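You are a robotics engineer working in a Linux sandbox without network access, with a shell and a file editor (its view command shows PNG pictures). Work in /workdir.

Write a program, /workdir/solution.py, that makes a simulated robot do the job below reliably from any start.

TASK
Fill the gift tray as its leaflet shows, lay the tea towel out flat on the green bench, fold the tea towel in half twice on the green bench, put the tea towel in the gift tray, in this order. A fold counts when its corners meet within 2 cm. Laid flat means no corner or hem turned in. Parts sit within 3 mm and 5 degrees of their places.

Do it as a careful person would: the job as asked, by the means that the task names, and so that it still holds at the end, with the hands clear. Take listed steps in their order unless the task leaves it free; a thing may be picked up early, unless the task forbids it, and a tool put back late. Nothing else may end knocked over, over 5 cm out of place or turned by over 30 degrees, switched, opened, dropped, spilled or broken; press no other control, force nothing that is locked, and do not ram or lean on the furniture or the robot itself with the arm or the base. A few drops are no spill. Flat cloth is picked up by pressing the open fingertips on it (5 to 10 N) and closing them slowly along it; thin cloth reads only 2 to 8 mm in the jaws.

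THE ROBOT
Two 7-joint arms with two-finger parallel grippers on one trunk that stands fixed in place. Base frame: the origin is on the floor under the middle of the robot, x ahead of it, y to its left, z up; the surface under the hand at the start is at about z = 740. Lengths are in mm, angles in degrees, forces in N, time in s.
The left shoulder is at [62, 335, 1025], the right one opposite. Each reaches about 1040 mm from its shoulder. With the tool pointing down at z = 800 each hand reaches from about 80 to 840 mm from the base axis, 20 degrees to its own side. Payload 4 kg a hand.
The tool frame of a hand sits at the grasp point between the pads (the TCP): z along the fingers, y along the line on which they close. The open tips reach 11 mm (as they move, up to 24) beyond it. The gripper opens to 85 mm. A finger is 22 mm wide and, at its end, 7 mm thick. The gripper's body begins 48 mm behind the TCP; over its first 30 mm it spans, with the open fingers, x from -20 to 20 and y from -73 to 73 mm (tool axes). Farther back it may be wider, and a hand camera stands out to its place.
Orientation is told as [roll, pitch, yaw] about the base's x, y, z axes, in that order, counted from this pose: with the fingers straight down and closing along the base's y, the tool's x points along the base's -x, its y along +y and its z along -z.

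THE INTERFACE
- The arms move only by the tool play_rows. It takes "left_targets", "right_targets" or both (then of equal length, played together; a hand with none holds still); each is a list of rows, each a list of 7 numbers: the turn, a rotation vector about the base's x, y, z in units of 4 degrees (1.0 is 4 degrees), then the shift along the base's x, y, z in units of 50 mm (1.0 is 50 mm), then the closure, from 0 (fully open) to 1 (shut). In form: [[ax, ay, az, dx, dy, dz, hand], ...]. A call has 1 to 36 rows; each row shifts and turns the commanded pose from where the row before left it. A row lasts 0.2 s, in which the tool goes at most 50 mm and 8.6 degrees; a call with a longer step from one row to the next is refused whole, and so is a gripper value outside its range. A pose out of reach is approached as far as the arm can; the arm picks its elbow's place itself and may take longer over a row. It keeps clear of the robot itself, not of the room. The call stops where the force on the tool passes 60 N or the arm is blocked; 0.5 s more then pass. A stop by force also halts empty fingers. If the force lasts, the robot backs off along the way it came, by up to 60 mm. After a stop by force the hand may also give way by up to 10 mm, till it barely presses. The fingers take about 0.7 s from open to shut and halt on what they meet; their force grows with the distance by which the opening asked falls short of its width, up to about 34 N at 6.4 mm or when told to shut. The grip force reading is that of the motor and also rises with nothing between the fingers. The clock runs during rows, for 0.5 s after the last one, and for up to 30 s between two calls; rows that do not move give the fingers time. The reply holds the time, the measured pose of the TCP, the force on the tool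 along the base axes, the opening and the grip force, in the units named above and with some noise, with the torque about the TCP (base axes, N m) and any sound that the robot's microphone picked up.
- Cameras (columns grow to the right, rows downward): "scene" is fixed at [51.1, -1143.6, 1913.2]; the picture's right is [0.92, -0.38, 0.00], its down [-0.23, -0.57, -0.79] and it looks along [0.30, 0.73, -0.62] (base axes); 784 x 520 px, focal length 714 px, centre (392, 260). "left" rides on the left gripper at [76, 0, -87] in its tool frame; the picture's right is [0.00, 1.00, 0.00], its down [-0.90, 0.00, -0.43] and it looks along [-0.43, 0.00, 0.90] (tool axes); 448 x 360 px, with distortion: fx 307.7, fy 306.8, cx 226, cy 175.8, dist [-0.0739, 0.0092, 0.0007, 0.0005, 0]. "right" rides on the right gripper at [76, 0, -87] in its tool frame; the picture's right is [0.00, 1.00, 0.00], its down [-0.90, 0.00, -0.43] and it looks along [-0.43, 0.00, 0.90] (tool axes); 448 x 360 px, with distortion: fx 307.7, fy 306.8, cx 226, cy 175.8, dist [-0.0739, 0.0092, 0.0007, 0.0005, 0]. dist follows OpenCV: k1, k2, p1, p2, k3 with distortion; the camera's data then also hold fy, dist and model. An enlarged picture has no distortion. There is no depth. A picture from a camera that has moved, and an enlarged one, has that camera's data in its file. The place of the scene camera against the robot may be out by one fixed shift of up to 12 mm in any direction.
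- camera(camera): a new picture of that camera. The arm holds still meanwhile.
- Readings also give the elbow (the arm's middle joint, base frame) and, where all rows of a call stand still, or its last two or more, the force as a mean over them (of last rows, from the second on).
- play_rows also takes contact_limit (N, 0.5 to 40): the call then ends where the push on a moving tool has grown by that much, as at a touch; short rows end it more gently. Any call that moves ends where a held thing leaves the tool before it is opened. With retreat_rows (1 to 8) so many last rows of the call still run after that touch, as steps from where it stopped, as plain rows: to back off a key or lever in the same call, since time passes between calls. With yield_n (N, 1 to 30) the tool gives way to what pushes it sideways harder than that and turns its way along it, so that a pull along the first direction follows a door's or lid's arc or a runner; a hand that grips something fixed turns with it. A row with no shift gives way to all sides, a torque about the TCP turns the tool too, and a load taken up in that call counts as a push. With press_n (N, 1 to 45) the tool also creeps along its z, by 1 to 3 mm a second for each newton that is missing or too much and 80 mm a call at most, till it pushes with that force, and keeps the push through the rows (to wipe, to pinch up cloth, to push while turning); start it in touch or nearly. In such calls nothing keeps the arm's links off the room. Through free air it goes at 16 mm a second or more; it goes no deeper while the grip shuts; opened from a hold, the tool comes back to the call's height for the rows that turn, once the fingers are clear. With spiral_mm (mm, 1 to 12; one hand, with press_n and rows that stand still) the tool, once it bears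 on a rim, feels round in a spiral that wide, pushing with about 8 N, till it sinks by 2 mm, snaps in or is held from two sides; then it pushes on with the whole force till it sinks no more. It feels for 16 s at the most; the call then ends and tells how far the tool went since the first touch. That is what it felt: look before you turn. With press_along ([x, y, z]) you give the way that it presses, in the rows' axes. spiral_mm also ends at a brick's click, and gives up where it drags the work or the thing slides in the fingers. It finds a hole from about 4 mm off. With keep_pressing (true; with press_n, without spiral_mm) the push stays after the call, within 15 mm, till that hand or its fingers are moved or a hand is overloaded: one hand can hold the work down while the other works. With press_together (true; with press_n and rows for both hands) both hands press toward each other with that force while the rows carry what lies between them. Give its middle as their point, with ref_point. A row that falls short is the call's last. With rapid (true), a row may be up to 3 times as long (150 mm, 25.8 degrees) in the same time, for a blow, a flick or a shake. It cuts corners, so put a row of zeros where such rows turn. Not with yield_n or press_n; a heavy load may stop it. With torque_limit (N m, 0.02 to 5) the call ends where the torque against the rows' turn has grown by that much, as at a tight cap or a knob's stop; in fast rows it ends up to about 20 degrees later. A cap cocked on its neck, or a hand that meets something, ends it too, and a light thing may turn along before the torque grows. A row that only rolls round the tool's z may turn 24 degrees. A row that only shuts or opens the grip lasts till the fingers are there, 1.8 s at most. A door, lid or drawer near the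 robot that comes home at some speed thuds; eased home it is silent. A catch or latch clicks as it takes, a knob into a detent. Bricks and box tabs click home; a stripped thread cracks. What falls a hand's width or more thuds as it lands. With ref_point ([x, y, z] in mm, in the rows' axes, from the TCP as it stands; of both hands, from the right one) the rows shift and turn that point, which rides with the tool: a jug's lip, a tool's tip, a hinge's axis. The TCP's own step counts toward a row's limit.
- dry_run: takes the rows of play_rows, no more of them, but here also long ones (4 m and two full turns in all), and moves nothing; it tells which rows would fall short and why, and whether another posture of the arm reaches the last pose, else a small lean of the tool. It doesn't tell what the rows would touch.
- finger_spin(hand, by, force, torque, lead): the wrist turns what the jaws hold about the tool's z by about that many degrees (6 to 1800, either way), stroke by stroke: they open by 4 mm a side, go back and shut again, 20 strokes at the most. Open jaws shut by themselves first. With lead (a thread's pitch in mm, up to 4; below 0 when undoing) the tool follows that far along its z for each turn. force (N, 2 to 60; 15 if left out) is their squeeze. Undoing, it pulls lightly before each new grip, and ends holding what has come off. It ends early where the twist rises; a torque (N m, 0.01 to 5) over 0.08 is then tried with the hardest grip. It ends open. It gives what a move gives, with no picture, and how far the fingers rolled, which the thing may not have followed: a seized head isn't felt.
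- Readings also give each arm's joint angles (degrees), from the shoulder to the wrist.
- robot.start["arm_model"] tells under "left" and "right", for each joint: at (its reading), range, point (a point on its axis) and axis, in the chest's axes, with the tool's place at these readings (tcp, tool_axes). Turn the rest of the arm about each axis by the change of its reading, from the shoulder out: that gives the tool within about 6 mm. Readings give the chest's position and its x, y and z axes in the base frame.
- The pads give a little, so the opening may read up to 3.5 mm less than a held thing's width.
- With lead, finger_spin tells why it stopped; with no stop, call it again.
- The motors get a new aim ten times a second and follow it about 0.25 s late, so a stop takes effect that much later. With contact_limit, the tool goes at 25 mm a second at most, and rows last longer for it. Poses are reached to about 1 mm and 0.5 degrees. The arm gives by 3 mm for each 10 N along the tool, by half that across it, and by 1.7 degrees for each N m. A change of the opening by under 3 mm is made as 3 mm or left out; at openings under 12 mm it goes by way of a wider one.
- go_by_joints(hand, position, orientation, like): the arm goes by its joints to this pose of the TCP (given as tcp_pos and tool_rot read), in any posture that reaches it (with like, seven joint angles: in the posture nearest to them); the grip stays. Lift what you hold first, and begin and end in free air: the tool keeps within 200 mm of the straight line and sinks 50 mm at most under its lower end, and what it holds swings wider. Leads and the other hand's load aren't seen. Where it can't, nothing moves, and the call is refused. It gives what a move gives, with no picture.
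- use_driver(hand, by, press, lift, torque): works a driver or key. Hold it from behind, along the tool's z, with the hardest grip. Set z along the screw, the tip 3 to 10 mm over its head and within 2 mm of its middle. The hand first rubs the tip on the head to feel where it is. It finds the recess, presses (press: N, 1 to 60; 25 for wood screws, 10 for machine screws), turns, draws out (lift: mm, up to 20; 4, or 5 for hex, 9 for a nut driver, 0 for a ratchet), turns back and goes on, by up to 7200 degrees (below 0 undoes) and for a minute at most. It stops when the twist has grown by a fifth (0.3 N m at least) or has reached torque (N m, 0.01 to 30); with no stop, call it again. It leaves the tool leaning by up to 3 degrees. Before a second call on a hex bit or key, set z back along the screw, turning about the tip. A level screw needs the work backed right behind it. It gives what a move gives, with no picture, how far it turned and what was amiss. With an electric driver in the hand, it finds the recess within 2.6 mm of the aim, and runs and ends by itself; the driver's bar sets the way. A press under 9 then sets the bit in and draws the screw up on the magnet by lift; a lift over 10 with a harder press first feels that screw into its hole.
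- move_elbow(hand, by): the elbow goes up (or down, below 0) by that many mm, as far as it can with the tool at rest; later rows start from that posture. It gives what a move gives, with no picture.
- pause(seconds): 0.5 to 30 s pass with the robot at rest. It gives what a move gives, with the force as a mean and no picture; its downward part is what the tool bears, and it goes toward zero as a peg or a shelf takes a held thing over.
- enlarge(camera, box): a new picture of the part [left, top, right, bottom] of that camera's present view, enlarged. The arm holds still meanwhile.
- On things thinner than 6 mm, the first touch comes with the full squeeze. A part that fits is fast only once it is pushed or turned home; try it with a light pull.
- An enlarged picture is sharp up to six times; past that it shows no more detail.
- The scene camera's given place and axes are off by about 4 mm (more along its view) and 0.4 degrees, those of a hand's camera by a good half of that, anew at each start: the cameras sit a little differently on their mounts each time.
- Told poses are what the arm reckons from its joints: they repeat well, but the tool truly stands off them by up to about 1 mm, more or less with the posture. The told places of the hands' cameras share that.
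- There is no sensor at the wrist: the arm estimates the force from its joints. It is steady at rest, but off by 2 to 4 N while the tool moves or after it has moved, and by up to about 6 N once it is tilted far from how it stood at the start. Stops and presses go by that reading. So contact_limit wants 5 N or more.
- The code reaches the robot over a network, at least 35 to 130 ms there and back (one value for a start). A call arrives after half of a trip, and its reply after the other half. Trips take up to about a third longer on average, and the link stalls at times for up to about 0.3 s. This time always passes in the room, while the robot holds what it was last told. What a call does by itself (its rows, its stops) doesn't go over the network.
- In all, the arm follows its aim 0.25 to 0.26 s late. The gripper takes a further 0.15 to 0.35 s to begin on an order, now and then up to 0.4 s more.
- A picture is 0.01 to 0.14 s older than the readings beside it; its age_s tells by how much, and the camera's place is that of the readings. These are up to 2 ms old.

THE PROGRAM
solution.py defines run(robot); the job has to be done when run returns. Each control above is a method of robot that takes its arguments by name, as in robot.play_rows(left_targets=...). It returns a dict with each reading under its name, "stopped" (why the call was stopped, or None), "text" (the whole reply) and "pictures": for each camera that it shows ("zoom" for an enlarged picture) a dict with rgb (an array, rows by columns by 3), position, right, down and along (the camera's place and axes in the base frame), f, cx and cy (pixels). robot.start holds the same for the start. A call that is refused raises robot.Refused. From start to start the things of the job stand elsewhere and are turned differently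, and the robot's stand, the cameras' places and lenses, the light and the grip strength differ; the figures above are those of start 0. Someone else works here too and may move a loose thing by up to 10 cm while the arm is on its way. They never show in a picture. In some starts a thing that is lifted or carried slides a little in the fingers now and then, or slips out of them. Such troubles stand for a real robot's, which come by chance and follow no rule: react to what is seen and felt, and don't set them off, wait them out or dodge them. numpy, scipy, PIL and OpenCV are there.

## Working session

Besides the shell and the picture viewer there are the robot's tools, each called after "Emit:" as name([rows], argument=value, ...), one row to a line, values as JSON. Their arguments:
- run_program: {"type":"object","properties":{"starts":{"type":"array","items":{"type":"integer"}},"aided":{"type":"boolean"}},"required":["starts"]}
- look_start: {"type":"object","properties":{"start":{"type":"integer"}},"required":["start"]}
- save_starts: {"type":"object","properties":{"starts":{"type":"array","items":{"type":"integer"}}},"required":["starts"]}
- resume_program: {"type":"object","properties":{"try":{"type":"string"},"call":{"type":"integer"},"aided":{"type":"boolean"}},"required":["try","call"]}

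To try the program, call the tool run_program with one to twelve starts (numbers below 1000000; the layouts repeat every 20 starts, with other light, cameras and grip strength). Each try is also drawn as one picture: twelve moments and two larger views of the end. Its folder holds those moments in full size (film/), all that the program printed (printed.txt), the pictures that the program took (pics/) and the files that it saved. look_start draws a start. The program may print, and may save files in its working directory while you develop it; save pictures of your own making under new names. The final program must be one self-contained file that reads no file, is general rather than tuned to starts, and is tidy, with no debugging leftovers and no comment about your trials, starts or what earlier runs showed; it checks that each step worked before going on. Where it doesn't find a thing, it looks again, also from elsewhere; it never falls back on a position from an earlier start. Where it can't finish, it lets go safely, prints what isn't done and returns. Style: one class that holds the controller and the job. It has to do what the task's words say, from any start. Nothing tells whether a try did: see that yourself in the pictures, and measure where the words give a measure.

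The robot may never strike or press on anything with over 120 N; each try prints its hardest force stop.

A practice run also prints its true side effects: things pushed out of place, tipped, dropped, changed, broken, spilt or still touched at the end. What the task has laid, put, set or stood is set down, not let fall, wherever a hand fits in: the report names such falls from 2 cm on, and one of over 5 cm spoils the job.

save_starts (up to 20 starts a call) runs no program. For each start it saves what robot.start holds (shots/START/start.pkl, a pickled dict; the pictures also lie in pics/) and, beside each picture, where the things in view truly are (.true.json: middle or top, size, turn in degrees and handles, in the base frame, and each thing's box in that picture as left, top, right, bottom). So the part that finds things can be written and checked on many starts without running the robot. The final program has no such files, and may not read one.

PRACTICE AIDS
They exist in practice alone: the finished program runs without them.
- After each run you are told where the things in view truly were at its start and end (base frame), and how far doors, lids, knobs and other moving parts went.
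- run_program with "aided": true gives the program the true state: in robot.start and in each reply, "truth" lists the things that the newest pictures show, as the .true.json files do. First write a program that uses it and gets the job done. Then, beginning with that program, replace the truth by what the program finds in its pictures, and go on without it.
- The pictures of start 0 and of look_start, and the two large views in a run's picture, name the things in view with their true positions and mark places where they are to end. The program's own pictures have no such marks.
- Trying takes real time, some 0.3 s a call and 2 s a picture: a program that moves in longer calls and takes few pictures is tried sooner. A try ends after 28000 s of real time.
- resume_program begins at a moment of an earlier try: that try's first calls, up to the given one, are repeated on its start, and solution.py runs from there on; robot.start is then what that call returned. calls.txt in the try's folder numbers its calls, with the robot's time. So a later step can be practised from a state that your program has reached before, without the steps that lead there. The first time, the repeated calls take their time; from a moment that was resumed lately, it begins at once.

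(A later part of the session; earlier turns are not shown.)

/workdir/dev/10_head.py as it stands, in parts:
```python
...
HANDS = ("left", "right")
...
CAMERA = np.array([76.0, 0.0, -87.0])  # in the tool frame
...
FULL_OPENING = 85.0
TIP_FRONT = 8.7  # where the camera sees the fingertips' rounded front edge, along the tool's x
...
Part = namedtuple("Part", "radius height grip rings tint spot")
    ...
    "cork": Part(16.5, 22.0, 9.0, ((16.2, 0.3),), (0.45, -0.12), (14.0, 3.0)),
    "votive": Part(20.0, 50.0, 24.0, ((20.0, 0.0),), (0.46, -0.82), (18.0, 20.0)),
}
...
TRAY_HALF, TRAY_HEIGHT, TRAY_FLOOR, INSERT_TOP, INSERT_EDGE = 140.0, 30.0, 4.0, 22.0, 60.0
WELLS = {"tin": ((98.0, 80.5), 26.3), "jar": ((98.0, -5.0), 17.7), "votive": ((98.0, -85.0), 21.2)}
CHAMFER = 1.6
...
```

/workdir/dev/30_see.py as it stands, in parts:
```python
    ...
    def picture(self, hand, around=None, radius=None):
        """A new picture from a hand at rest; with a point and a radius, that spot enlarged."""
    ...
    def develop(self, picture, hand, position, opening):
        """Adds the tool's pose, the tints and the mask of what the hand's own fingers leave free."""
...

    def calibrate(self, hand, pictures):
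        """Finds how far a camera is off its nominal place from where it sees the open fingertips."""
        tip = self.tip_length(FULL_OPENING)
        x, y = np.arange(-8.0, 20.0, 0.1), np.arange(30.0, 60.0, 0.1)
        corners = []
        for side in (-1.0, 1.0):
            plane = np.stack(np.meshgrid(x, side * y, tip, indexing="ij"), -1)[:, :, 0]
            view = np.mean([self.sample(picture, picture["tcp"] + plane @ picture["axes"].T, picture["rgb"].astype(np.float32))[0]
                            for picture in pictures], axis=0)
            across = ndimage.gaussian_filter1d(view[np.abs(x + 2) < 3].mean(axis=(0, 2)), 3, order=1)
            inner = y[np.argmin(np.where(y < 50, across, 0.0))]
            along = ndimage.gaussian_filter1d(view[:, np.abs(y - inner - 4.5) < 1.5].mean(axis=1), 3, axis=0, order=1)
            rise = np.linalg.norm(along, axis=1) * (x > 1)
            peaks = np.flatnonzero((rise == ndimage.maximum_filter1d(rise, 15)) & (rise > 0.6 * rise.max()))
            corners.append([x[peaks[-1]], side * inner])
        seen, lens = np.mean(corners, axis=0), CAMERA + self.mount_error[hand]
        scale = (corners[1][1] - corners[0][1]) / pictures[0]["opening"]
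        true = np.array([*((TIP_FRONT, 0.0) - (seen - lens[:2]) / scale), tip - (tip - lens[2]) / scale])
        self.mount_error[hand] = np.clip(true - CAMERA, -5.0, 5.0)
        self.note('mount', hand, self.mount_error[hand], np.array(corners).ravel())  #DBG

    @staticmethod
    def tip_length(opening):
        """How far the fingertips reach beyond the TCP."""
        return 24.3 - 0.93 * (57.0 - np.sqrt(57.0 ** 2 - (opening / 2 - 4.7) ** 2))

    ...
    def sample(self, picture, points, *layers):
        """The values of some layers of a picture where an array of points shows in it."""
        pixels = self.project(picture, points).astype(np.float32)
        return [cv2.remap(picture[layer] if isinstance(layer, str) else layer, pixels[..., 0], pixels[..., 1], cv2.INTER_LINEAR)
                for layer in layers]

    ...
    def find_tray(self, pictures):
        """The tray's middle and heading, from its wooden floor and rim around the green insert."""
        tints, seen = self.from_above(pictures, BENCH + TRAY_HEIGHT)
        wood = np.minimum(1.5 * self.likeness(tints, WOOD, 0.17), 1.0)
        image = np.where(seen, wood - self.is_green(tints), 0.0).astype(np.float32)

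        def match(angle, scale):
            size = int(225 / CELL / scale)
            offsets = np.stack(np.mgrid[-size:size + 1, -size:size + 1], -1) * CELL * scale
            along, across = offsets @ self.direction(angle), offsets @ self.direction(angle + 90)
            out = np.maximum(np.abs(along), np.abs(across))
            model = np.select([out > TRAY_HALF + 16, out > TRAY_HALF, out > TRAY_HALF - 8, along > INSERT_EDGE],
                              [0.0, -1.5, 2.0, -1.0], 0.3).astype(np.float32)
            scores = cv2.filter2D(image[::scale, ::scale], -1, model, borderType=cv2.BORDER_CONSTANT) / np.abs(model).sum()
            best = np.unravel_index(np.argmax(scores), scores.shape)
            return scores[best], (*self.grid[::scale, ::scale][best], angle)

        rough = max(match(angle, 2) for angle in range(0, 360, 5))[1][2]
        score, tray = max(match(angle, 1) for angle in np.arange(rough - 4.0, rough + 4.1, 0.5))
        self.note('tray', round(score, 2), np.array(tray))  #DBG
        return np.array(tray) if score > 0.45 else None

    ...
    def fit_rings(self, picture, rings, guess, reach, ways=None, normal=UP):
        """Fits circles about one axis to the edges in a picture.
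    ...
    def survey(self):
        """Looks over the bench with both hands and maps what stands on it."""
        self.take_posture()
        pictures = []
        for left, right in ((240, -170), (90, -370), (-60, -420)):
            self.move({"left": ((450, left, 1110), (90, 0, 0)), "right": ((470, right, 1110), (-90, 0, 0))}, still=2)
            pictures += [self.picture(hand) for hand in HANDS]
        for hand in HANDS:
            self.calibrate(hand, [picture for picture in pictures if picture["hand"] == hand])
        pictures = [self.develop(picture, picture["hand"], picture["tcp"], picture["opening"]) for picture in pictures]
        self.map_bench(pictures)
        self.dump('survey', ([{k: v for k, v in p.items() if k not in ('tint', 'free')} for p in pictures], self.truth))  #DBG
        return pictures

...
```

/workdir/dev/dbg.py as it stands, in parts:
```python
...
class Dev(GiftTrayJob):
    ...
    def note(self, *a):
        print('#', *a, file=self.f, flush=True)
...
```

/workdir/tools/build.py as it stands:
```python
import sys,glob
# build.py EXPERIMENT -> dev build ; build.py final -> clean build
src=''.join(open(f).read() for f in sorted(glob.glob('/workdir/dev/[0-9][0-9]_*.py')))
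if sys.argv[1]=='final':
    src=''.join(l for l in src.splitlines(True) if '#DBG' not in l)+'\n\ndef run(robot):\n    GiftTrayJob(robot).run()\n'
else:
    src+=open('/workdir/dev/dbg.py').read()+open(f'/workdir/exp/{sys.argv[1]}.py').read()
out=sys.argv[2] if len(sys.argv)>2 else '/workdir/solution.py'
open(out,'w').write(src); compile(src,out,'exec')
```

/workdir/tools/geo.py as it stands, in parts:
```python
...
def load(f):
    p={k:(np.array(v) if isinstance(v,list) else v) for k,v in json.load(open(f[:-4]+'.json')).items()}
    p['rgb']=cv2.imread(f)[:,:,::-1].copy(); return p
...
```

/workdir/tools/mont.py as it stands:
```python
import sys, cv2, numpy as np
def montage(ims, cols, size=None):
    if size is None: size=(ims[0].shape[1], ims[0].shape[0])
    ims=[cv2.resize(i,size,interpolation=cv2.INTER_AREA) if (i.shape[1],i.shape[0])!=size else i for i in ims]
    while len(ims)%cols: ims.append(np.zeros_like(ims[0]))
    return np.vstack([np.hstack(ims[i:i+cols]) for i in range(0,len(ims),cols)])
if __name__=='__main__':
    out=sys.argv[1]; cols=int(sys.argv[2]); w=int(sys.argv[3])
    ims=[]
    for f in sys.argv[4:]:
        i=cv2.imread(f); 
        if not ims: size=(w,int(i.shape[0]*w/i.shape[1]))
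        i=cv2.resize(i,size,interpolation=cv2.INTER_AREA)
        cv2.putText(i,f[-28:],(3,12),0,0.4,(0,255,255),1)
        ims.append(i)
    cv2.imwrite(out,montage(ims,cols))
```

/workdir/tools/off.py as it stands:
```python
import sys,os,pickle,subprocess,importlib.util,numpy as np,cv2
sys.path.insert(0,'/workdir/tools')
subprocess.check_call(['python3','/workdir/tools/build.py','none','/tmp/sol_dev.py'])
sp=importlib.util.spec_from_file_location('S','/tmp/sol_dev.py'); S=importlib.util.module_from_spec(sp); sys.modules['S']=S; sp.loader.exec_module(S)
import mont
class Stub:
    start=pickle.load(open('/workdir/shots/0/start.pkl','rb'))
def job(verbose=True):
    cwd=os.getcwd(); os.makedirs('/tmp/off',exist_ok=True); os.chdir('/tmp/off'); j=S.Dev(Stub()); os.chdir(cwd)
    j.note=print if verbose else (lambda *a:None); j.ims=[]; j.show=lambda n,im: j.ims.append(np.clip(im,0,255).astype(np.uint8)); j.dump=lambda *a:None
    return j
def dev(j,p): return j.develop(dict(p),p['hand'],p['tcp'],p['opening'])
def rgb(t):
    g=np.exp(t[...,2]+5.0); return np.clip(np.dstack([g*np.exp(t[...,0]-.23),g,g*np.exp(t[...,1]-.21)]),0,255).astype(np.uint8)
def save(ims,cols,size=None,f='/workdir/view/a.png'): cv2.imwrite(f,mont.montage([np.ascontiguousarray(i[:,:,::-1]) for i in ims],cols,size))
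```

```bash
cd /workdir && for s in 19 9 21 22; do echo == $s; grep '^#' runs/007_start$s/log.txt | grep -v -e 'saved' -e travel -e '^# spot' -e '^# plan' -e '^# stock' | cut -c1-170 | head -52; done
```

```text
== 19
# mount left [-2.6 -1.5  0.2] [ 11.5 -41.2  10.7  44.2]
# mount right [-2.5  0.2  4.4] [  8.  -44.8   8.4  44.4]
# tray 0.82 [478. 322.  97.]
# front 236.0 wall 494.0
# over tin [584.3  43.  782. ] 1.0
# TRUE tin [584.0, 43.0, 761.0] [740.0, 782.0] tilt 0 yaw -75.0
# near tin [584.6  42.8 782. ] 1.0
# held tin expected [0.2 0.  1.4] seen [-2.1  0.   3.4] 1.0
# TRUE tin [586.0, 43.0, 761.0] [740.0, 782.0] tilt 0 yaw -74.0
# mouth tin [384.3 409.4 762. ] 0.9285714285714286 tray frame [97.6 80.9] slide [-3.4 -0.   2.5] 1.0
# TRUE tin [456.0, 409.0, 813.0] [792.0, 835.0] tilt 0 yaw -34.0
# touch, high by -2.390309032828668
# pressed, high by -2.390309032828668
# TRUE tin [384.0, 407.0, 769.0] [748.0, 790.0] tilt 0 yaw -34.0
# over lid [430.8  85.1 752. ] 1.0
# TRUE lid [431.0, 86.0, 746.0] [740.0, 752.0] tilt 0 yaw -98.0
# near lid [431.   85.2 752. ] 1.0
# held lid expected [ 0.6 -0.  11. ] seen [-0.1  0.  11.9] 1.0
# TRUE lid [431.0, 85.0, 746.0] [740.0, 752.0] tilt 0 yaw -98.0
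# mouth lid [384.7 407.7 790. ] 1.0 tray frame [96.8 80.6] slide [-0.1 -0.  -0. ] 1.0
# TRUE lid [454.0, 409.0, 826.0] [819.0, 832.0] tilt 0 yaw -108.0
# touch, high by 0.34409663117571654
# pressed, high by -0.055903368824260724
# TRUE lid [385.0, 408.0, 787.0] [781.0, 793.0] tilt 0 yaw -108.0
# over jar [512.   36.8 798. ] 1.0
# TRUE jar [512.0, 37.0, 769.0] [740.0, 798.0] tilt 0 yaw -50.0
# near jar [512.  37. 798.] 1.0
# held jar expected [-0.1  0.  -0.8] seen [-0.6  0.  -0.6] 0.8333333333333334
# TRUE jar [512.0, 37.0, 769.0] [740.0, 798.0] tilt 0 yaw -50.0
# mouth jar [469.2 419.6 762. ] 1.0 tray frame [96.9 -4.7] slide [-6.7 -0.   8.6] 1.0
# TRUE jar [542.0, 419.0, 821.0] [792.0, 850.0] tilt 0 yaw -50.0
# touch, high by 5.18949424948994
# pressed, high by 5.089494249489917
# mouth jar [469.2 419.8 762. ] 1.0 tray frame [97.  -4.8] slide [-6.5 -0.   8.5] 1.0
# TRUE jar [541.0, 420.0, 821.0] [792.0, 850.0] tilt 0 yaw -50.0
# touch, high by 5.195568929637716
# pressed, high by 5.095568929637693
# mouth jar [469.4 419.4 762. ] 1.0 tray frame [96.7 -4.9] slide [-5.7  0.   7.6] 0.925925925925926
# TRUE jar [541.0, 419.0, 821.0] [791.0, 850.0] tilt 0 yaw -50.0
# touch, high by 6.270018514104095
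# pressed, high by 6.170018514104072
# mount left [-2.5 -1.4  0.1] [  9.1 -42.6   8.3  42.5]
# mount right [-2.5  0.2  4.4] [  8.5 -42.6   8.9  42.6]
# tray 0.75 [490.  234.  277.5]
# front 236.0 wall 494.0
# over jar [512.1  37.7 798. ] 1.0
# TRUE jar [512.0, 37.0, 769.0] [740.0, 798.0] tilt 0 yaw -49.0
# near jar [512.2  37.7 798. ] 1.0
# held jar expected [-0.5  0.  -1.4] seen [-0.9 -0.  -1.3] 0.8333333333333334
# TRUE jar [512.0, 37.0, 769.0] [740.0, 798.0] tilt 0 yaw -49.0
# mouth jar [490.1 146.3 762. ] 0.0 tray frame [-176.6   12.6] slide [ 0.3 -0.  -0.2] 0.8333333333333334
# TRUE jar [428.0, 136.0, 821.0] [792.0, 850.0] tilt 0 yaw -49.0
== 9
# mount left [-2.2  1.8 -3.2] [ 16.4 -43.    9.6  39.5]
# mount right [-1.2 -1.7 -2.6] [ 11.6 -39.8  11.6  43.2]
# tray 0.9 [414.  348.  266.5]
# front 182.0 wall 548.0
# over tin [550.4 132.2 782. ] 1.0
# TRUE tin [548.0, 129.0, 761.0] [740.0, 782.0] tilt 0 yaw -102.0
# near tin [550.2 132.3 782. ] 1.0
# held tin expected [0.3 0.  2.8] seen [-0.4  0.   3.5] 0.925925925925926
# TRUE tin [548.0, 129.0, 761.0] [740.0, 782.0] tilt 0 yaw -102.0
# mouth tin [488.7 249.9 762. ] 0.9230769230769231 tray frame [90.5 83.2] slide [-4.9  0.   5. ] 1.0
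# TRUE tin [418.0, 253.0, 813.0] [792.0, 834.0] tilt 0 yaw -71.0
# touch, high by 8.81420297483919
# pressed, high by 8.31420297483919
# mouth tin [488.3 250.  762. ] 1.0 tray frame [90.4 82.8] slide [-4.2 -0.   4.6] 0.925925925925926
# TRUE tin [418.0, 254.0, 813.0] [791.0, 835.0] tilt 2 yaw -71.0
# touch, high by 8.015961896581985
# pressed, high by 7.615961896582007
# mouth tin [488.5 250.  762. ] 1.0 tray frame [90.4 83. ] slide [-3.9 -0.   4.8] 0.925925925925926
# TRUE tin [418.0, 253.0, 813.0] [790.0, 836.0] tilt 3 yaw -71.0
# touch, high by 7.626560903739687
# pressed, high by 7.426560903739642
# mount left [-5.   1.8 -3.2] [ 17.8 -42.6   5.2  42.6]
# mount right [-1.  -1.7 -2.8] [  8.7 -42.5   8.7  42.5]
# tray 0.9 [414.  350.  266.5]
# front 182.0 wall 552.0
# over tin [553.4 134.4 782. ] 1.0
# TRUE tin [548.0, 130.0, 761.0] [740.0, 782.0] tilt 0 yaw -102.0
# near tin [553.4 134.5 782. ] 1.0
# held tin expected [ 0.4 -0.   1.6] seen [-0.5 -0.   2.6] 0.925925925925926
# TRUE tin [548.0, 131.0, 761.0] [740.0, 782.0] tilt 0 yaw -102.0
# mouth tin [487.8 252.7 762. ] 1.0 tray frame [87.8 82.1] slide [-4.4 -0.   4. ] 0.9166666666666666
# TRUE tin [418.0, 240.0, 813.0] [792.0, 834.0] tilt 0 yaw -52.0
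# touch, high by -3.8985967413258322
# pressed, high by -3.8985967413258322
# TRUE tin [488.0, 242.0, 769.0] [748.0, 790.0] tilt 0 yaw -48.0
# over lid [444.  104.8 752. ] 1.0
# TRUE lid [444.0, 99.0, 746.0] [740.0, 752.0] tilt 0 yaw -137.0
# near lid [444.  105.4 752. ] 1.0
# held lid expected [ 0.4 -0.  10.6] seen [-2.9 -0.  14.9] 1.0
# TRUE lid [443.0, 99.0, 746.0] [740.0, 752.0] tilt 0 yaw -137.0
# mouth lid [487.1 248.9 790. ] 1.0 tray frame [89.6 81.5] slide [-0.7 -0.   0.7] 1.0
# TRUE lid [418.0, 246.0, 826.0] [819.0, 832.0] tilt 0 yaw -137.0
# touch, high by 0.72221173776461
# pressed, high by 0.4222117377646555
# TRUE lid [487.0, 241.0, 788.0] [782.0, 794.0] tilt 0 yaw -137.0
# press touch high by 1.080515249531345
# TRUE lid [487.0, 241.0, 788.0] [782.0, 794.0] tilt 0 yaw -137.0
# over jar [315.2 151.2 798. ] 0.9444444444444444
# TRUE jar [315.0, 144.0, 769.0] [740.0, 798.0] tilt 0 yaw 77.0
# near jar [315.4 151.1 798. ] 1.0
# held jar expected [-0.2 -0.  -0.6] seen [ 1.3 -0.  -4.9] 0.7407407407407408
# TRUE jar [315.0, 144.0, 769.0] [740.0, 798.0] tilt 0 yaw 78.0
== 21
# mount left [-0.7  1.4  0.6] [  9.2 -44.3   8.8  41.5]
# mount right [-0.8 -2.8 -2. ] [ 10.9 -39.1  10.8  44.5]
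# tray 0.85 [508.  352.   93.5]
# front 284.0 wall 544.0
# over tin [545.3 150.7 782. ] 1.0
# TRUE tin [545.0, 151.0, 761.0] [740.0, 782.0] tilt 0 yaw -72.0
# near tin [545.6 150.8 782. ] 1.0
# held tin expected [-0.1  0.   1.6] seen [-0.9  0.   2.2] 1.0
# TRUE tin [546.0, 151.0, 761.0] [740.0, 782.0] tilt 0 yaw -72.0
# mouth tin [421.7 448.  762. ] 1.0 tray frame [96.4 82.3] slide [-4.5 -0.   3.8] 1.0
# TRUE tin [491.0, 445.0, 813.0] [792.0, 834.0] tilt 0 yaw -72.0
# touch, high by 9.677045184853682
# pressed, high by 9.07704518485366
# mouth tin [422.2 447.8 762. ] 1.0 tray frame [96.2 81.9] slide [-2.6 -0.   2.6] 1.0
# TRUE tin [492.0, 445.0, 814.0] [791.0, 836.0] tilt 3 yaw -72.0
# touch, high by 9.528182473194647
# pressed, high by 8.928182473194624
# mouth tin [422.4 447.9 762. ] 1.0 tray frame [96.4 82.7] slide [-4.8 -0.   4.6] 1.0
# TRUE tin [492.0, 445.0, 814.0] [790.0, 837.0] tilt 5 yaw -72.0
# touch, high by 7.965371972980961
# pressed, high by 7.665371972980893
# mount left [-0.7  1.4  0.6] [  8.9 -42.7   8.5  42.6]
# mount right [-0.8 -2.8 -2. ] [  8.7 -42.6   8.6  42.7]
# tray 0.85 [508.  352.   93.5]
# front 284.0 wall 544.0
# over tin [544.6 150.6 782. ] 1.0
# TRUE tin [545.0, 151.0, 761.0] [740.0, 782.0] tilt 0 yaw -71.0
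# near tin [545.2 150.5 782. ] 1.0
# held tin expected [ 0.9 -0.   1.7] seen [-0.  -0.   2.4] 0.925925925925926
# TRUE tin [545.0, 151.0, 761.0] [740.0, 782.0] tilt 0 yaw -71.0
# mouth tin [422.1 447.9 762. ] 1.0 tray frame [96.4 82.9] slide [-4.4 -0.   3.8] 1.0
# TRUE tin [492.0, 445.0, 812.0] [791.0, 833.0] tilt 0 yaw -71.0
# touch, high by 9.736490253272791
# pressed, high by 8.436490253272723
# mouth tin [422.2 447.8 762. ] 0.9285714285714286 tray frame [96.3 82.9] slide [-3.8  0.   3.7] 1.0
# TRUE tin [491.0, 445.0, 813.0] [790.0, 836.0] tilt 4 yaw -71.0
# touch, high by 8.972372594215244
# pressed, high by 8.772372594215312
# mouth tin [422.3 447.8 762. ] 1.0 tray frame [96.3 82.8] slide [-4.3 -0.   4.2] 1.0
# TRUE tin [492.0, 445.0, 813.0] [790.0, 837.0] tilt 4 yaw -71.0
# touch, high by 8.404276893312613
# pressed, high by 8.004276893312635
# mount left [-0.7  1.4  0.6] [  8.9 -42.6   8.5  42.7]
# mount right [-0.8 -2.8 -2. ] [  8.7 -42.7   8.7  42.6]
# tray 0.85 [508.  352.   93.5]
# front 284.0 wall 544.0
# over tin [544.9 149.4 782. ] 1.0
# TRUE tin [545.0, 150.0, 761.0] [740.0, 782.0] tilt 0 yaw -72.0
# near tin [545.  149.6 782. ] 1.0
# held tin expected [-0.3 -0.   1.6] seen [-3.4  0.   4.1] 1.0
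# TRUE tin [545.0, 150.0, 761.0] [740.0, 782.0] tilt 0 yaw -72.0
# mouth tin [422.2 447.9 762. ] 1.0 tray frame [96.4 82.8] slide [-0.1 -0.   0.1] 1.0
== 22
# mount left [ 0.3 -0.1 -3.7] [ 10.6 -41.   11.2  41.2]
# mount right [ 2.6  1.9 -5. ] [  9.5 -42.3   9.7  38.7]
# tray 0.81 [420. 326. 269.]
# front 184.0 wall 490.0
# over tin [557.6 -14.  782. ] 1.0
# TRUE tin [558.0, -13.0, 761.0] [740.0, 782.0] tilt 0 yaw -100.0
# near tin [562.5  -9.3 782. ] 0.1111111111111111
# mount left [-0.6 -0.1 -3.7] [  8.3 -42.7  10.9  42.6]
# mount right [ 2.6  1.9 -5. ] [  8.7 -42.6   8.9  42.6]
# tray 0.81 [420. 326. 269.]
# front 184.0 wall 492.0
# over tin [575.6  39.5 782. ] 1.0
# TRUE tin [575.0, 40.0, 761.0] [740.0, 782.0] tilt 0 yaw -101.0
# near tin [575.6  39.8 782. ] 1.0
# held tin expected [-0.6 -0.   0.9] seen [-4.  -0.   3.4] 1.0
# TRUE tin [575.0, 40.0, 761.0] [740.0, 782.0] tilt 0 yaw -101.0
# mouth tin [498.6 233.9 762. ] 0.9230769230769231 tray frame [94.6 82.2] slide [ 0.   0.  -0.1] 1.0
# TRUE tin [429.0, 227.0, 813.0] [792.0, 834.0] tilt 0 yaw -101.0
# touch, high by 5.94007103423337
# pressed, high by 5.44007103423337
# mouth tin [499.2 235.5 762. ] 0.9230769230769231 tray frame [95.1 82.9] slide [ 0.4 -0.   5.3] 1.0
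# TRUE tin [429.0, 226.0, 807.0] [786.0, 829.0] tilt 0 yaw -101.0
# touch, high by 0.12865924504103532
# pressed, high by 0.12865924504103532
# TRUE tin [499.0, 236.0, 769.0] [748.0, 790.0] tilt 0 yaw -101.0
# over lid [430.2  38.1 752. ] 1.0
# TRUE lid [430.0, 39.0, 746.0] [740.0, 752.0] tilt 0 yaw -7.0
# near lid [430.   38.7 752. ] 1.0
# held lid expected [ 0.8  0.  10.6] seen [-2.9 -0.  13.8] 1.0
# TRUE lid [430.0, 39.0, 746.0] [740.0, 752.0] tilt 0 yaw -7.0
# mouth lid [499.3 236.1 790. ] 1.0 tray frame [94.5 83. ] slide [-0.3 -0.   0.4] 1.0
# TRUE lid [429.0, 235.0, 826.0] [820.0, 832.0] tilt 1 yaw -7.0
# touch, high by 0.6565067464614458
# pressed, high by 0.1565067464614458
# TRUE lid [500.0, 235.0, 788.0] [782.0, 794.0] tilt 0 yaw -7.0
# over jar [444.8 132.5 798. ] 1.0
# TRUE jar [445.0, 133.0, 769.0] [740.0, 798.0] tilt 0 yaw -34.0
# near jar [445.2 133.1 798. ] 1.0
# held jar expected [ 0.6 -0.  -0.3] seen [-2.4  0.   1.9] 0.8333333333333334
# TRUE jar [445.0, 133.0, 769.0] [740.0, 798.0] tilt 0 yaw -34.0
# mouth jar [413.6 236.3 762. ] 1.0 tray frame [95.7 -2.8] slide [-3.7  0.   5.8] 1.0
# TRUE jar [344.0, 228.0, 821.0] [792.0, 850.0] tilt 0 yaw -34.0
# touch, high by 7.90767357132961
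# pressed, high by 7.8076735713295875
# mouth jar [413.6 236.4 762. ] 1.0 tray frame [95.6 -2.7] slide [-3.8  0.   5.9] 1.0
# TRUE jar [343.0, 228.0, 820.0] [791.0, 849.0] tilt 0 yaw -34.0
# touch, high by 7.904893485200546
# pressed, high by 7.804893485200523
# mouth jar [413.8 236.4 762. ] 1.0 tray frame [95.6 -2.6] slide [-3.6  0.   5.7] 1.0
# TRUE jar [343.0, 227.0, 821.0] [792.0, 850.0] tilt 0 yaw -34.0
# touch, high by 7.9130013198342795
# pressed, high by 7.81300131983437
```

```bash
cd /workdir && for s in 9 22; do echo == $s; grep '^#' runs/007_start$s/log.txt | grep -v -e 'saved' -e travel  -e '^# plan' -e '^# stock' -e mount -e front | cut -c1-170 | awk '/over cork/{f=1} f' | head -36; done; grep -m3 -n "heard" runs/007_start19/log.txt | cut -c1-250; grep -n "held thing" runs/007_start*/log.txt | cut -c1-250
```

```text
== 9
# over cork [218.  190.8 762. ] 1.0
# TRUE cork [224.0, 189.0, 751.0] [740.0, 762.0] tilt 0 yaw -23.0
# near cork [215.3 189.7 762. ] 0.0
# tray 0.84 [414. 348. 266.]
# spot cork [[0.96, 256.0, 142.0], [0.0, 870.0, -454.0], [0.95, 256.0, 142.0], [0.0, 872.0, -650.0], [0.23, 524.0, 202.0], [0.0, 870.0, -700.0]]
# spot votive [[0.0, 262.0, 144.0], [0.0, 738.0, -68.0], [0.54, 248.0, 90.0], [0.0, 738.0, -266.0], [0.5, 242.0, 92.0], [0.03, 322.0, -688.0]]
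# spot cork [[0.94, 254.0, 146.0]]
# over cork [254.7 143.3 762. ] 1.0
# TRUE cork [254.0, 137.0, 751.0] [740.0, 762.0] tilt 0 yaw -23.0
# near cork [254.6 143.3 762. ] 1.0
# held cork expected [ 0.3 -0.  14.5] seen [ 1.  -0.  13.1] 0.925925925925926
# TRUE cork [254.0, 137.0, 751.0] [740.0, 762.0] tilt 0 yaw -23.0
# mouth cork [402.1 253.4 806. ] 1.0 tray frame [90.  -3.7] slide [-4.5 -0.   5.4] 0.925925925925926
# TRUE cork [473.0, 245.0, 847.0] [836.0, 858.0] tilt 0 yaw -23.0
# touch, high by 4.6916242375596084
# pressed, high by 4.39162423755954
# TRUE cork [402.0, 247.0, 814.0] [796.0, 832.0] tilt 21 yaw -25.0
# press touch high by 9.3805152495313
# TRUE cork [403.0, 247.0, 809.0] [798.0, 820.0] tilt 0 yaw -27.0
# spot votive [[0.72, 244.0, 94.0]]
# over votive [243.7  86.  790. ] 0.7222222222222222
# TRUE votive [243.0, 84.0, 765.0] [740.0, 790.0] tilt 0 yaw 124.0
# near votive [244.5  84.4 790. ] 0.6666666666666666
# tray 0.81 [414. 346. 266.]
# spot votive [[0.0, 320.0, 256.0], [0.0, 738.0, -66.0], [0.55, 248.0, 88.0], [0.0, 738.0, -268.0], [0.52, 242.0, 92.0], [0.01, 320.0, -690.0]]
# spot votive [[0.7, 244.0, 92.0]]
# over votive [244.   84.5 790. ] 0.7222222222222222
# TRUE votive [243.0, 84.0, 765.0] [740.0, 790.0] tilt 0 yaw 124.0
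# near votive [244.   82.4 790. ] 0.6666666666666666
# tray 0.81 [414. 346. 266.]
# spot votive [[0.0, 322.0, 256.0], [0.0, 370.0, -690.0], [0.54, 248.0, 88.0], [0.0, 738.0, -270.0], [0.52, 242.0, 92.0], [0.0, 400.0, -318.0]]
# spot votive [[0.69, 244.0, 92.0]]
# over votive [244.3  84.9 790. ] 0.6666666666666666
# TRUE votive [243.0, 84.0, 765.0] [740.0, 790.0] tilt 0 yaw 124.0
# tray 0.81 [414. 346. 266.]
# spot votive [[0.0, 318.0, 256.0], [0.0, 740.0, -68.0], [0.52, 248.0, 88.0], [0.0, 738.0, -268.0], [0.49, 242.0, 92.0], [0.04, 320.0, -688.0]]
== 22
# over cork [346.  103.7 762. ] 1.0
# TRUE cork [348.0, 101.0, 751.0] [740.0, 762.0] tilt 0 yaw -144.0
# near cork [346.  104.5 762. ] 1.0
# held cork expected [-0.3  0.  14.7] seen [-0.2  0.  13.7] 1.0
# TRUE cork [348.0, 101.0, 751.0] [740.0, 762.0] tilt 0 yaw -144.0
# mouth cork [413.5 241.  806. ] 1.0 tray frame [91.1 -3.9] slide [-4.   0.   4.4] 1.0
# TRUE cork [482.0, 237.0, 846.0] [835.0, 857.0] tilt 0 yaw -174.0
# touch, high by 5.677540961420959
# pressed, high by 4.277540961420982
# TRUE cork [414.0, 236.0, 809.0] [798.0, 820.0] tilt 0 yaw -158.0
# press touch high by 2.4805152495313223
# TRUE cork [414.0, 236.0, 808.0] [797.0, 819.0] tilt 0 yaw -158.0
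# spot votive [[0.69, 266.0, 124.0]]
# over votive [263.8 119.5 790. ] 0.7222222222222222
# TRUE votive [265.0, 122.0, 765.0] [740.0, 790.0] tilt 0 yaw 132.0
# near votive [262.9 118.8 790. ] 0.7222222222222222
# held votive expected [-3.2  0.   0.7] seen [-0.4 -0.   1.7] 0.5555555555555556
# TRUE votive [264.0, 122.0, 765.0] [740.0, 790.0] tilt 0 yaw 132.0
# tray 0.73 [420. 330. 270.]
# spot votive [[0.45, 230.0, 242.0], [0.0, 372.0, -466.0], [0.4, 228.0, 240.0], [0.23, 480.0, -720.0], [0.0, 720.0, -170.0], [0.18, 478.0, -718.0]]
# spot votive [[0.55, 224.0, 244.0]]
# over votive [229.4 238.1 790. ] 0.7222222222222222
# TRUE votive [220.0, 246.0, 760.0] [731.0, 788.0] tilt 90 yaw 88.0
# near votive [231.7 237.4 790. ] 0.6666666666666666
# tray 0.73 [420. 326. 270.]
# spot votive [[0.47, 230.0, 238.0], [0.0, 370.0, -468.0], [0.44, 228.0, 236.0], [0.21, 478.0, -720.0], [0.03, 498.0, 208.0], [0.16, 480.0, -720.0]]
# spot votive [[0.54, 228.0, 242.0]]
# over votive [232.5 235.7 790. ] 0.7777777777777778
# TRUE votive [220.0, 246.0, 760.0] [731.0, 788.0] tilt 90 yaw 88.0
# near votive [237.5 231.8 790. ] 0.6111111111111112
# tray 0.72 [420. 326. 270.]
# spot votive [[0.46, 230.0, 240.0], [0.0, 374.0, -466.0], [0.4, 228.0, 236.0], [0.18, 478.0, -720.0], [0.0, 500.0, 208.0], [0.08, 480.0, -720.0]]
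# spot votive [[0.51, 228.0, 242.0]]
# over votive [233.6 235.3 790. ] 0.7222222222222222
# TRUE votive [220.0, 246.0, 760.0] [731.0, 788.0] tilt 90 yaw 88.0
# near votive [237.1 231.8 790. ] 0.4444444444444444
86:[60 t74] {'contact_limit': 6} L p[384.5 408.3 804.3] a[90 0 0] F[-0.8 2.4 -0.6] o56.4 g40.3 j3=-2 j7=100 ey=387 heard: snap | stopped in row 6 (left hand): the force on the tool changed by as much as was asked; the commanded pose now lies on the r
runs/007_start22/log.txt:359:[249 t275]  L p[266.4 255.5 861.8] a[70 -8 0] F[0.3 -1.7 -0.5] o28.9 g0.0 j3=28 j7=77 ey=275 head pan, tilt: [20.1, 65.2] | stopped in row 6 (left hand): the held thing left the tool; the commanded pose is now the measure
```

```bash
cd /workdir && sed -n 335,362p runs/007_start22/log.txt | cut -c1-260; grep -n -B3 "near votive" runs/007_start22/log.txt | grep saved | head -3;  grep -n -A1 -B3 "held votive" runs/007_start22/log.txt | grep saved; grep -n -B3 -e "near votive" -e "over votive" runs/007_start9/log.txt | grep saved | head -3
```

```text
[233 t258]  L p[411.4 241.3 869.0] a[90 0 0] F[0.1 -1.0 -1.9] o0.0 g20.6 j3=28 j7=92 ey=238 head pan, tilt: [20.1, 65.2]
# TRUE cork [414.0, 236.0, 808.0] [797.0, 819.0] tilt 0 yaw -158.0
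# plan votive [(np.float64(8.649199800491333), array([100.,   0.,   0.]), array([100.,   0.,   0.])), (np.float64(9.139755382537842), array([70., -8.,  0.]), array([70., -8.,  0.])), (np.float64(6.927286968231201), array([ 70., -15.,   0.]), array([ 70., -15.,
[235 t260]  L p[411.3 241.6 880.4] a[90 0 0] F[0.2 -1.7 -1.2] o0.0 g20.9 j3=29 j7=91 ey=241 head pan, tilt: [20.1, 65.2]
# travel left [266.9 119.1 880. ] [70. -8.  0.] [38.2]
[236 t263]  L p[267.0 118.7 879.4] a[70 -8 0] F[1.1 -0.9 -0.1] o84.8 g0.1 j3=24 j7=62 ey=215 head pan, tilt: [20.1, 65.2]
# spot votive [[0.69, 266.0, 124.0]]
# saved 041_ring
# over votive [263.8 119.5 790. ] 0.7222222222222222
# TRUE votive [265.0, 122.0, 765.0] [740.0, 790.0] tilt 0 yaw 132.0
[239 t264]  L p[262.9 116.9 839.3] a[70 -8 0] F[0.6 -0.9 -0.3] o59.9 g0.0 j3=22 j7=62 ey=179 head pan, tilt: [20.1, 65.2]
# saved 042_ring
# near votive [262.9 118.8 790. ] 0.7222222222222222
[241 t265]  L p[261.7 116.1 821.4] a[70 -8 0] F[1.4 -1.1 -0.7] o59.9 g0.0 j3=20 j7=63 ey=166 head pan, tilt: [20.1, 65.2]
[242 t267] {'contact_limit': 7} L p[261.8 115.7 789.9] a[70 -8 0] F[0.7 -0.7 -0.7] o59.9 g0.1 j3=18 j7=63 ey=137 head pan, tilt: [20.1, 65.2]
[243 t269]  L p[261.9 115.6 790.1] a[70 -8 0] F[0.7 -0.8 -0.6] o39.7 g17.4 j3=18 j7=63 ey=137 head pan, tilt: [20.1, 65.2]
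[244 t270]  L p[261.9 115.6 790.2] a[70 -8 0] F[0.7 -0.8 -0.5] o39.7 g29.5 j3=18 j7=63 ey=137 head pan, tilt: [20.1, 65.2]
[245 t272]  L p[261.9 115.6 790.2] a[70 -8 0] F[0.8 -0.8 -0.5] o39.7 g29.1 j3=18 j7=63 ey=137 head pan, tilt: [20.1, 65.2]
# saved 043_ring
# held votive expected [-3.2  0.   0.7] seen [-0.4 -0.   1.7] 0.5555555555555556
# TRUE votive [264.0, 122.0, 765.0] [740.0, 790.0] tilt 0 yaw 132.0
[247 t272]  L p[262.1 115.2 804.5] a[70 -8 0] F[0.3 -1.6 -2.3] o39.7 g29.2 j3=21 j7=64 ey=147 head pan, tilt: [20.1, 65.2]
# travel left [268.1 254.8 862.2] [70. -8.  0.] [22.7]
[248 t274]  L p[262.4 115.6 863.1] a[70 -8 0] F[0.6 -1.0 -2.4] o39.7 g29.1 j3=24 j7=61 ey=201 head pan, tilt: [20.1, 65.2]
[249 t275]  L p[266.4 255.5 861.8] a[70 -8 0] F[0.3 -1.7 -0.5] o28.9 g0.0 j3=28 j7=77 ey=275 head pan, tilt: [20.1, 65.2] | stopped in row 6 (left hand): the held thing left the tool; the commanded pose is now the measured one
[250 t277]  L p[266.5 255.4 861.7] a[70 -8 0] F[0.1 -1.1 -0.5] o51.6 g0.0 j3=28 j7=77 ey=275 head pan, tilt: [20.1, 65.2]
[251 t278]  L p[266.5 255.4 861.7] a[70 -8 0] F[0.0 -1.2 -0.4] o51.6 g0.1 j3=28 j7=77 ey=275 head pan, tilt: [20.1, 65.2]
[252 t279]  L p[266.6 255.5 899.8] a[70 -8 0] F[0.3 -1.3 -2.4] o51.6 g0.0 j3=28 j7=73 ey=318 head pan, tilt: [20.1, 65.2]
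346-# saved 042_ring
383-# saved 046_ring
407-# saved 049_ring
353-# saved 043_ring
316-# saved 037_ring
320-# saved 038_ring
338-# saved 040_ring
```

```bash
cd /workdir && python3 tools/mont.py view/a.png 3 448 runs/007_start22/04[123]_ring.jpg runs/007_start9/03[78]_ring.jpg runs/007_start9/002_ring.jpg; grep -n -i -e "fell" -e "thud" runs/007_start22/log.txt | cut -c1-200; cat runs/007_start22/printed.txt | tail -3
```

```text
    raise Failed(f"the {name} is not in its place")
<run_path>.Failed: the votive is not in its place
```

View /workdir/view/a.png

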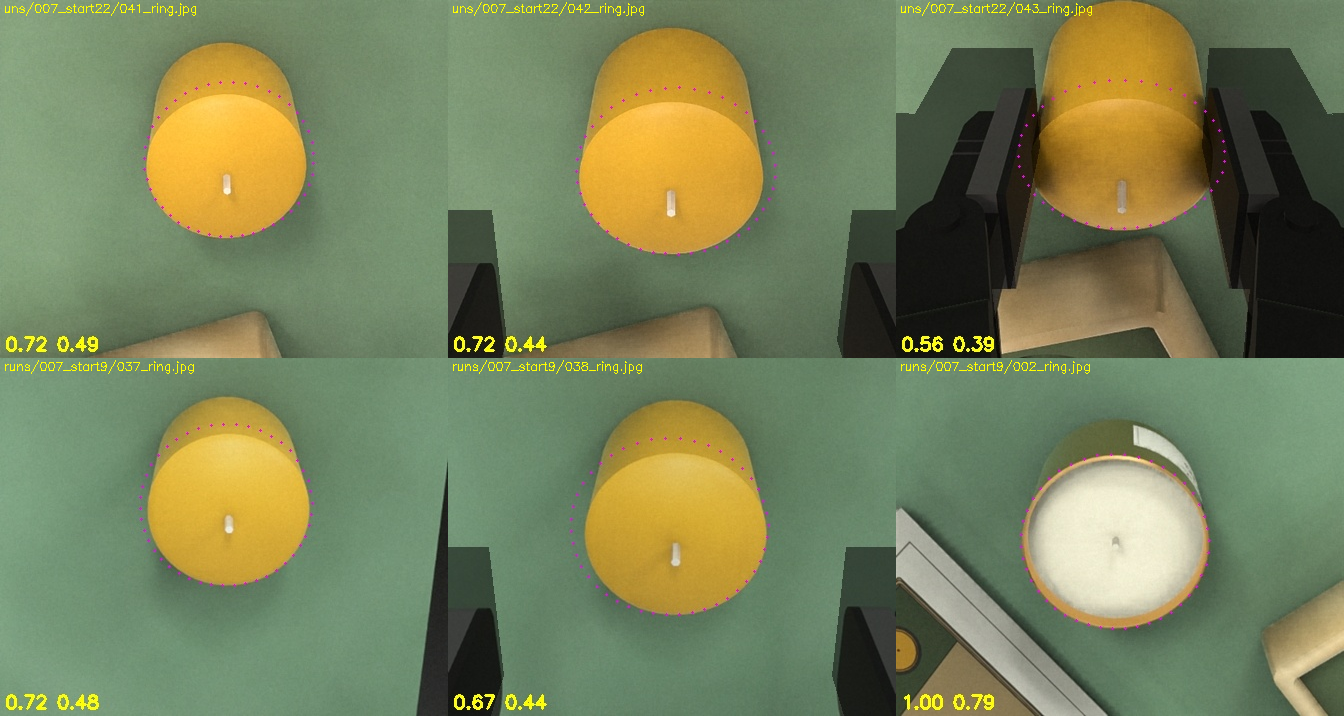

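```bash
cd /workdir && cat > /tmp/t1.py <<'E'
import sys; sys.path.insert(0,'/workdir/tools')
from off import *
j=job(False)
for f in ['runs/007_start22/041_ring.pkl','runs/007_start22/042_ring.pkl','runs/007_start22/043_ring.pkl','runs/007_start9/037_ring.pkl']:
    p,args,me,tr=pickle.load(open(f,'rb')); j.mount_error=me; j.bench_tint={'left':np.zeros(3)}; p=dev(j,p)
    out=[]
    for d in range(4,14):
        j.debug_rings=lambda pic,pts,sh,sc,a: out.append((d,round(sc,2)))
        m,s=j.fit_rings(p,((20.0,d),),args[1],10.0)
    print(out)
ims=[]
for s in (9,22,19):
    pics,tr=pickle.load(open(f'runs/007_start{s}/001_survey.pkl','rb'))
    j=job(False)
    for hand in S.HANDS:
        ps=[dev(j,p) for p in pics if p['hand']==hand]
        tip=j.tip_length(85.0)
        x,y=np.arange(-8.0,25.0,0.15),np.arange(34.0,60.0,0.15)
        for side in (-1,1):
            plane=np.stack(np.meshgrid(x,side*y,tip,indexing='ij'),-1)[:,:,0]
            v=np.mean([j.sample(p,p['tcp']+plane@p['axes'].T,p['rgb'].astype(np.float32))[0] for p in ps],axis=0)
            ims.append(np.clip(v[::-1]*1.4,0,255).astype(np.uint8))
save(ims,6)
E
python3 /tmp/t1.py
```

```text
[(4, np.float64(0.58)), (5, np.float64(0.62)), (6, np.float64(0.7)), (7, np.float64(0.74)), (8, np.float64(0.76)), (9, np.float64(0.77)), (10, np.float64(0.78)), (11, np.float64(0.78)), (12, np.float64(0.77)), (13, np.float64(0.76))]
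[(4, np.float64(0.5)), (5, np.float64(0.54)), (6, np.float64(0.58)), (7, np.float64(0.7)), (8, np.float64(0.76)), (9, np.float64(0.78)), (10, np.float64(0.79)), (11, np.float64(0.78)), (12, np.float64(0.77)), (13, np.float64(0.73))]
[(4, np.float64(0.43)), (5, np.float64(0.43)), (6, np.float64(0.45)), (7, np.float64(0.44)), (8, np.float64(0.53)), (9, np.float64(0.57)), (10, np.float64(0.58)), (11, np.float64(0.56)), (12, np.float64(0.5)), (13, np.float64(0.37))]
[(4, np.float64(0.56)), (5, np.float64(0.59)), (6, np.float64(0.66)), (7, np.float64(0.72)), (8, np.float64(0.75)), (9, np.float64(0.76)), (10, np.float64(0.77)), (11, np.float64(0.77)), (12, np.float64(0.77)), (13, np.float64(0.77))]
```

View /workdir/view/a.png

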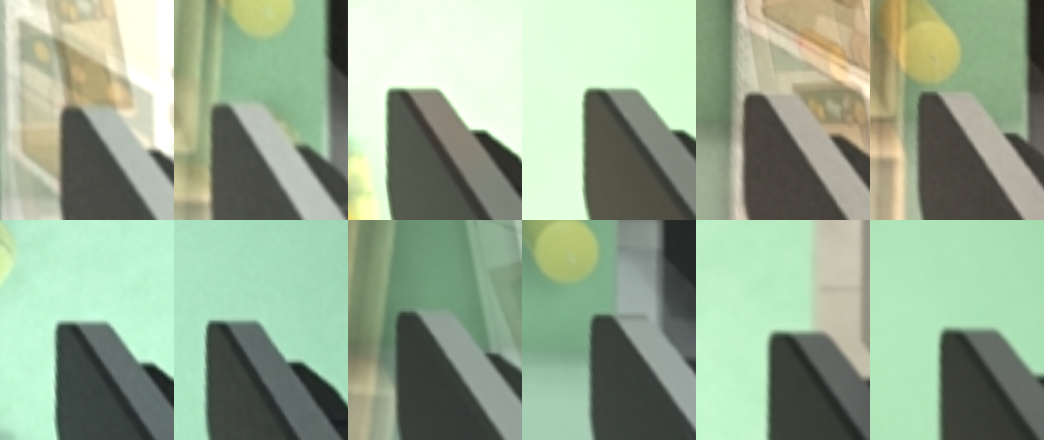

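```bash
cd /workdir && python3 - <<'E'
import re
def sub(f,a,b):
    s=open(f).read(); assert s.count(a)==1,(f,a,s.count(a)); open(f,'w').write(s.replace(a,b))
sub('dev/10_head.py','"votive": Part(20.0, 50.0, 24.0, ((20.0, 0.0),), (0.46, -0.82), (18.0, 20.0)),','"votive": Part(20.0, 40.0, 21.0, ((20.0, 0.0),), (0.46, -0.82), (18.0, 10.0)),')
sub('dev/10_head.py','WELLS = {"tin": ((98.0, 80.5), 26.3), "jar": ((98.0, -5.0), 17.7), "votive": ((98.0, -85.0), 21.2)}','WELLS = {"tin": ((97.0, 81.0), 26.3), "jar": ((97.0, -4.5), 17.7), "votive": ((97.0, -85.0), 21.2)}')
s=open('dev/30_see.py').read()
a=s.index('    def calibrate'); b=s.index('    @staticmethod\n    def tip_length')
s=s[:a]+'''    def calibrate(self, hand, pictures):
        """Finds how far a camera is off its nominal place from where it sees the open fingers' dark pads."""
        tip = self.tip_length(FULL_OPENING)
        x, y = np.arange(-8.0, 17.0, 0.1), np.arange(33.0, 56.0, 0.1)
        corners = []
        for side in (-1.0, 1.0):
            plane = np.stack(np.meshgrid(x, side * y, tip, indexing="ij"), -1)[:, :, 0]
            view = np.max([self.sample(picture, picture["tcp"] + plane @ picture["axes"].T, "tint")[0][..., 2] for picture in pictures], axis=0)
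            inner = y[np.argmin(ndimage.gaussian_filter1d(view[np.abs(x + 2) < 3].mean(axis=0), 3, order=1))]
            front = x[np.argmax(ndimage.gaussian_filter1d(view[:, np.abs(y - inner - 2.0) < 0.5].mean(axis=1), 3, order=1))]
            corners.append([front, side * inner])
        seen = np.mean(corners, axis=0)
        scale = (corners[1][1] - corners[0][1]) / FULL_OPENING
        true = np.array([*((TIP_FRONT, 0.0) - (seen - CAMERA[:2]) / scale), tip - (tip - CAMERA[2]) / scale])
        self.mount_error[hand] = np.clip(true - CAMERA, -5.0, 5.0)
        self.note('mount', hand, self.mount_error[hand], np.array(corners).ravel())  #DBG

'''+s[b:]
s=s.replace('''        for hand in HANDS:
            self.calibrate(hand, [picture for picture in pictures if picture["hand"] == hand])
        pictures = [self.develop(picture, picture["hand"], picture["tcp"], picture["opening"]) for picture in pictures]
''','''        if self.heights is None:
            for hand in HANDS:
                self.calibrate(hand, [picture for picture in pictures if picture["hand"] == hand])
            pictures = [self.develop(picture, picture["hand"], picture["tcp"], picture["opening"]) for picture in pictures]
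''')
s=s.replace('''            model = np.select([out > TRAY_HALF + 16, out > TRAY_HALF, out > TRAY_HALF - 8, along > INSERT_EDGE],
                              [0.0, -1.5, 2.0, -1.0], 0.3).astype(np.float32)''','''            model = np.select([out > TRAY_HALF + 12, out > TRAY_HALF, out > TRAY_HALF - 8, along > INSERT_EDGE],
                              [0.0, -2.0, np.where(along > INSERT_EDGE, 6.0, 2.0), -0.6], 0.2).astype(np.float32)''')
s=s.replace('''        rough = max(match(angle, 2) for angle in range(0, 360, 5))[1][2]''','''        angles = np.arange(0.0, 360.0, 4.0) if self.tray is None else self.tray[2] + np.arange(-24.0, 25.0, 4.0)
        rough = max(match(angle, 2) for angle in angles)[1][2]''')
open('dev/30_see.py','w').write(s)
E
cat > /tmp/t2.py <<'E'
import sys,glob; sys.path.insert(0,'/workdir/tools')
from off import *
np.set_printoptions(precision=1,suppress=True)
E=[]
for f in sorted(glob.glob('runs/005_*/001_survey.pkl')+glob.glob('runs/007_*/001_survey.pkl'))+sorted(glob.glob('runs/007_start19/*_survey.pkl'))[1:2]:
    pics,tr=pickle.load(open(f,'rb'))
    j=job(False); o=[]; j.note=lambda *a:o.append(a)
    for hand in S.HANDS:
        j.calibrate(hand,[dev(j,p) for p in pics if p['hand']==hand]); E.append(j.mount_error[hand])
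    t=j.find_tray([dev(j,p) for p in pics]); g=tr['gift tray']
    print(f[5:16],o[0][2],o[0][3][[0,2]],o[1][2],o[1][3][[0,2]],'tray',o[2][1],t-[*g['centre'][:2],g['yaw']%360])
print(np.mean(E,0),np.std(E,0))
E
python3 /tmp/t2.py
```

```text
005_start21 [-0.7  1.3  1. ] [8.7 8.6] [-1.  -2.9 -2. ] [11. 11.] tray 0.79 [-1.  -2.   0.5]
005_start22 [ 0.1  0.  -3.6] [10.8 11.1] [ 2.5  1.7 -5. ] [9.6 9.7] tray 0.77 [ 2. -6.  1.]
005_start23 [ 2.6 -2.9 -4.1] [8.9 8.9] [ 2.6 -0.2 -2.6] [7.9 7.9] tray 0.85 [ 4. -2. -1.]
005_start27 [ 0.1 -0.2 -0.9] [9.6 8.9] [ 1.9 -1.6 -2.5] [8.6 8.5] tray 0.85 [-1. -2.  0.]
005_start29 [-3.3 -2.1 -0.6] [12.6 12.1] [0.1 2.6 1.7] [7.4 7.5] tray 0.77 [ 0.  -2.   0.5]
005_start30 [ 3.2  2.1 -2.2] [7.  7.2] [ 0.1 -1.9 -0.8] [9.5 8.8] tray 0.86 [ 2.  -1.  -0.5]
005_start32 [-1.7 -1.1 -0.6] [10.8 10.7] [ 3.3  0.1 -5. ] [9.1 9.1] tray 0.81 [ 4. -3.  0.]
005_start35 [-3.2 -0.7 -1.2] [12.8 12.5] [-0.2  2.2 -1.4] [ 9.7 10. ] tray 0.8 [ 4.  -4.  -0.5]
007_start19 [-2.5 -1.5  0.8] [10.9 10.5] [-2.8  0.1  4.9] [7.9 8.2] tray 0.84 [ 0. -2. -1.]
007_start21 [-0.8  1.4  1.4] [8.6 8.6] [-1.1 -2.7 -1.2] [10.6 10.6] tray 0.86 [-1.  -4.   0.5]
007_start22 [-0.2 -0.1 -3. ] [10.8 10.9] [ 2.3  1.8 -4.5] [9.3 9.5] tray 0.82 [ 2. -4.  0.]
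007_start9/ [ 1.7  1.8 -2.7] [8.7 9.1] [-1.4 -1.7 -2.1] [11.4 11.5] tray 0.89 [ 2.  -2.   0.5]
007_start19 [-2.5 -1.5  0.7] [11.  10.5] [-2.8  0.1  4.9] [7.9 8.2] tray 0.8 [ 0. -1. -1.]
[-0.1 -0.2 -1.2] [2.  1.7 2.5]
```

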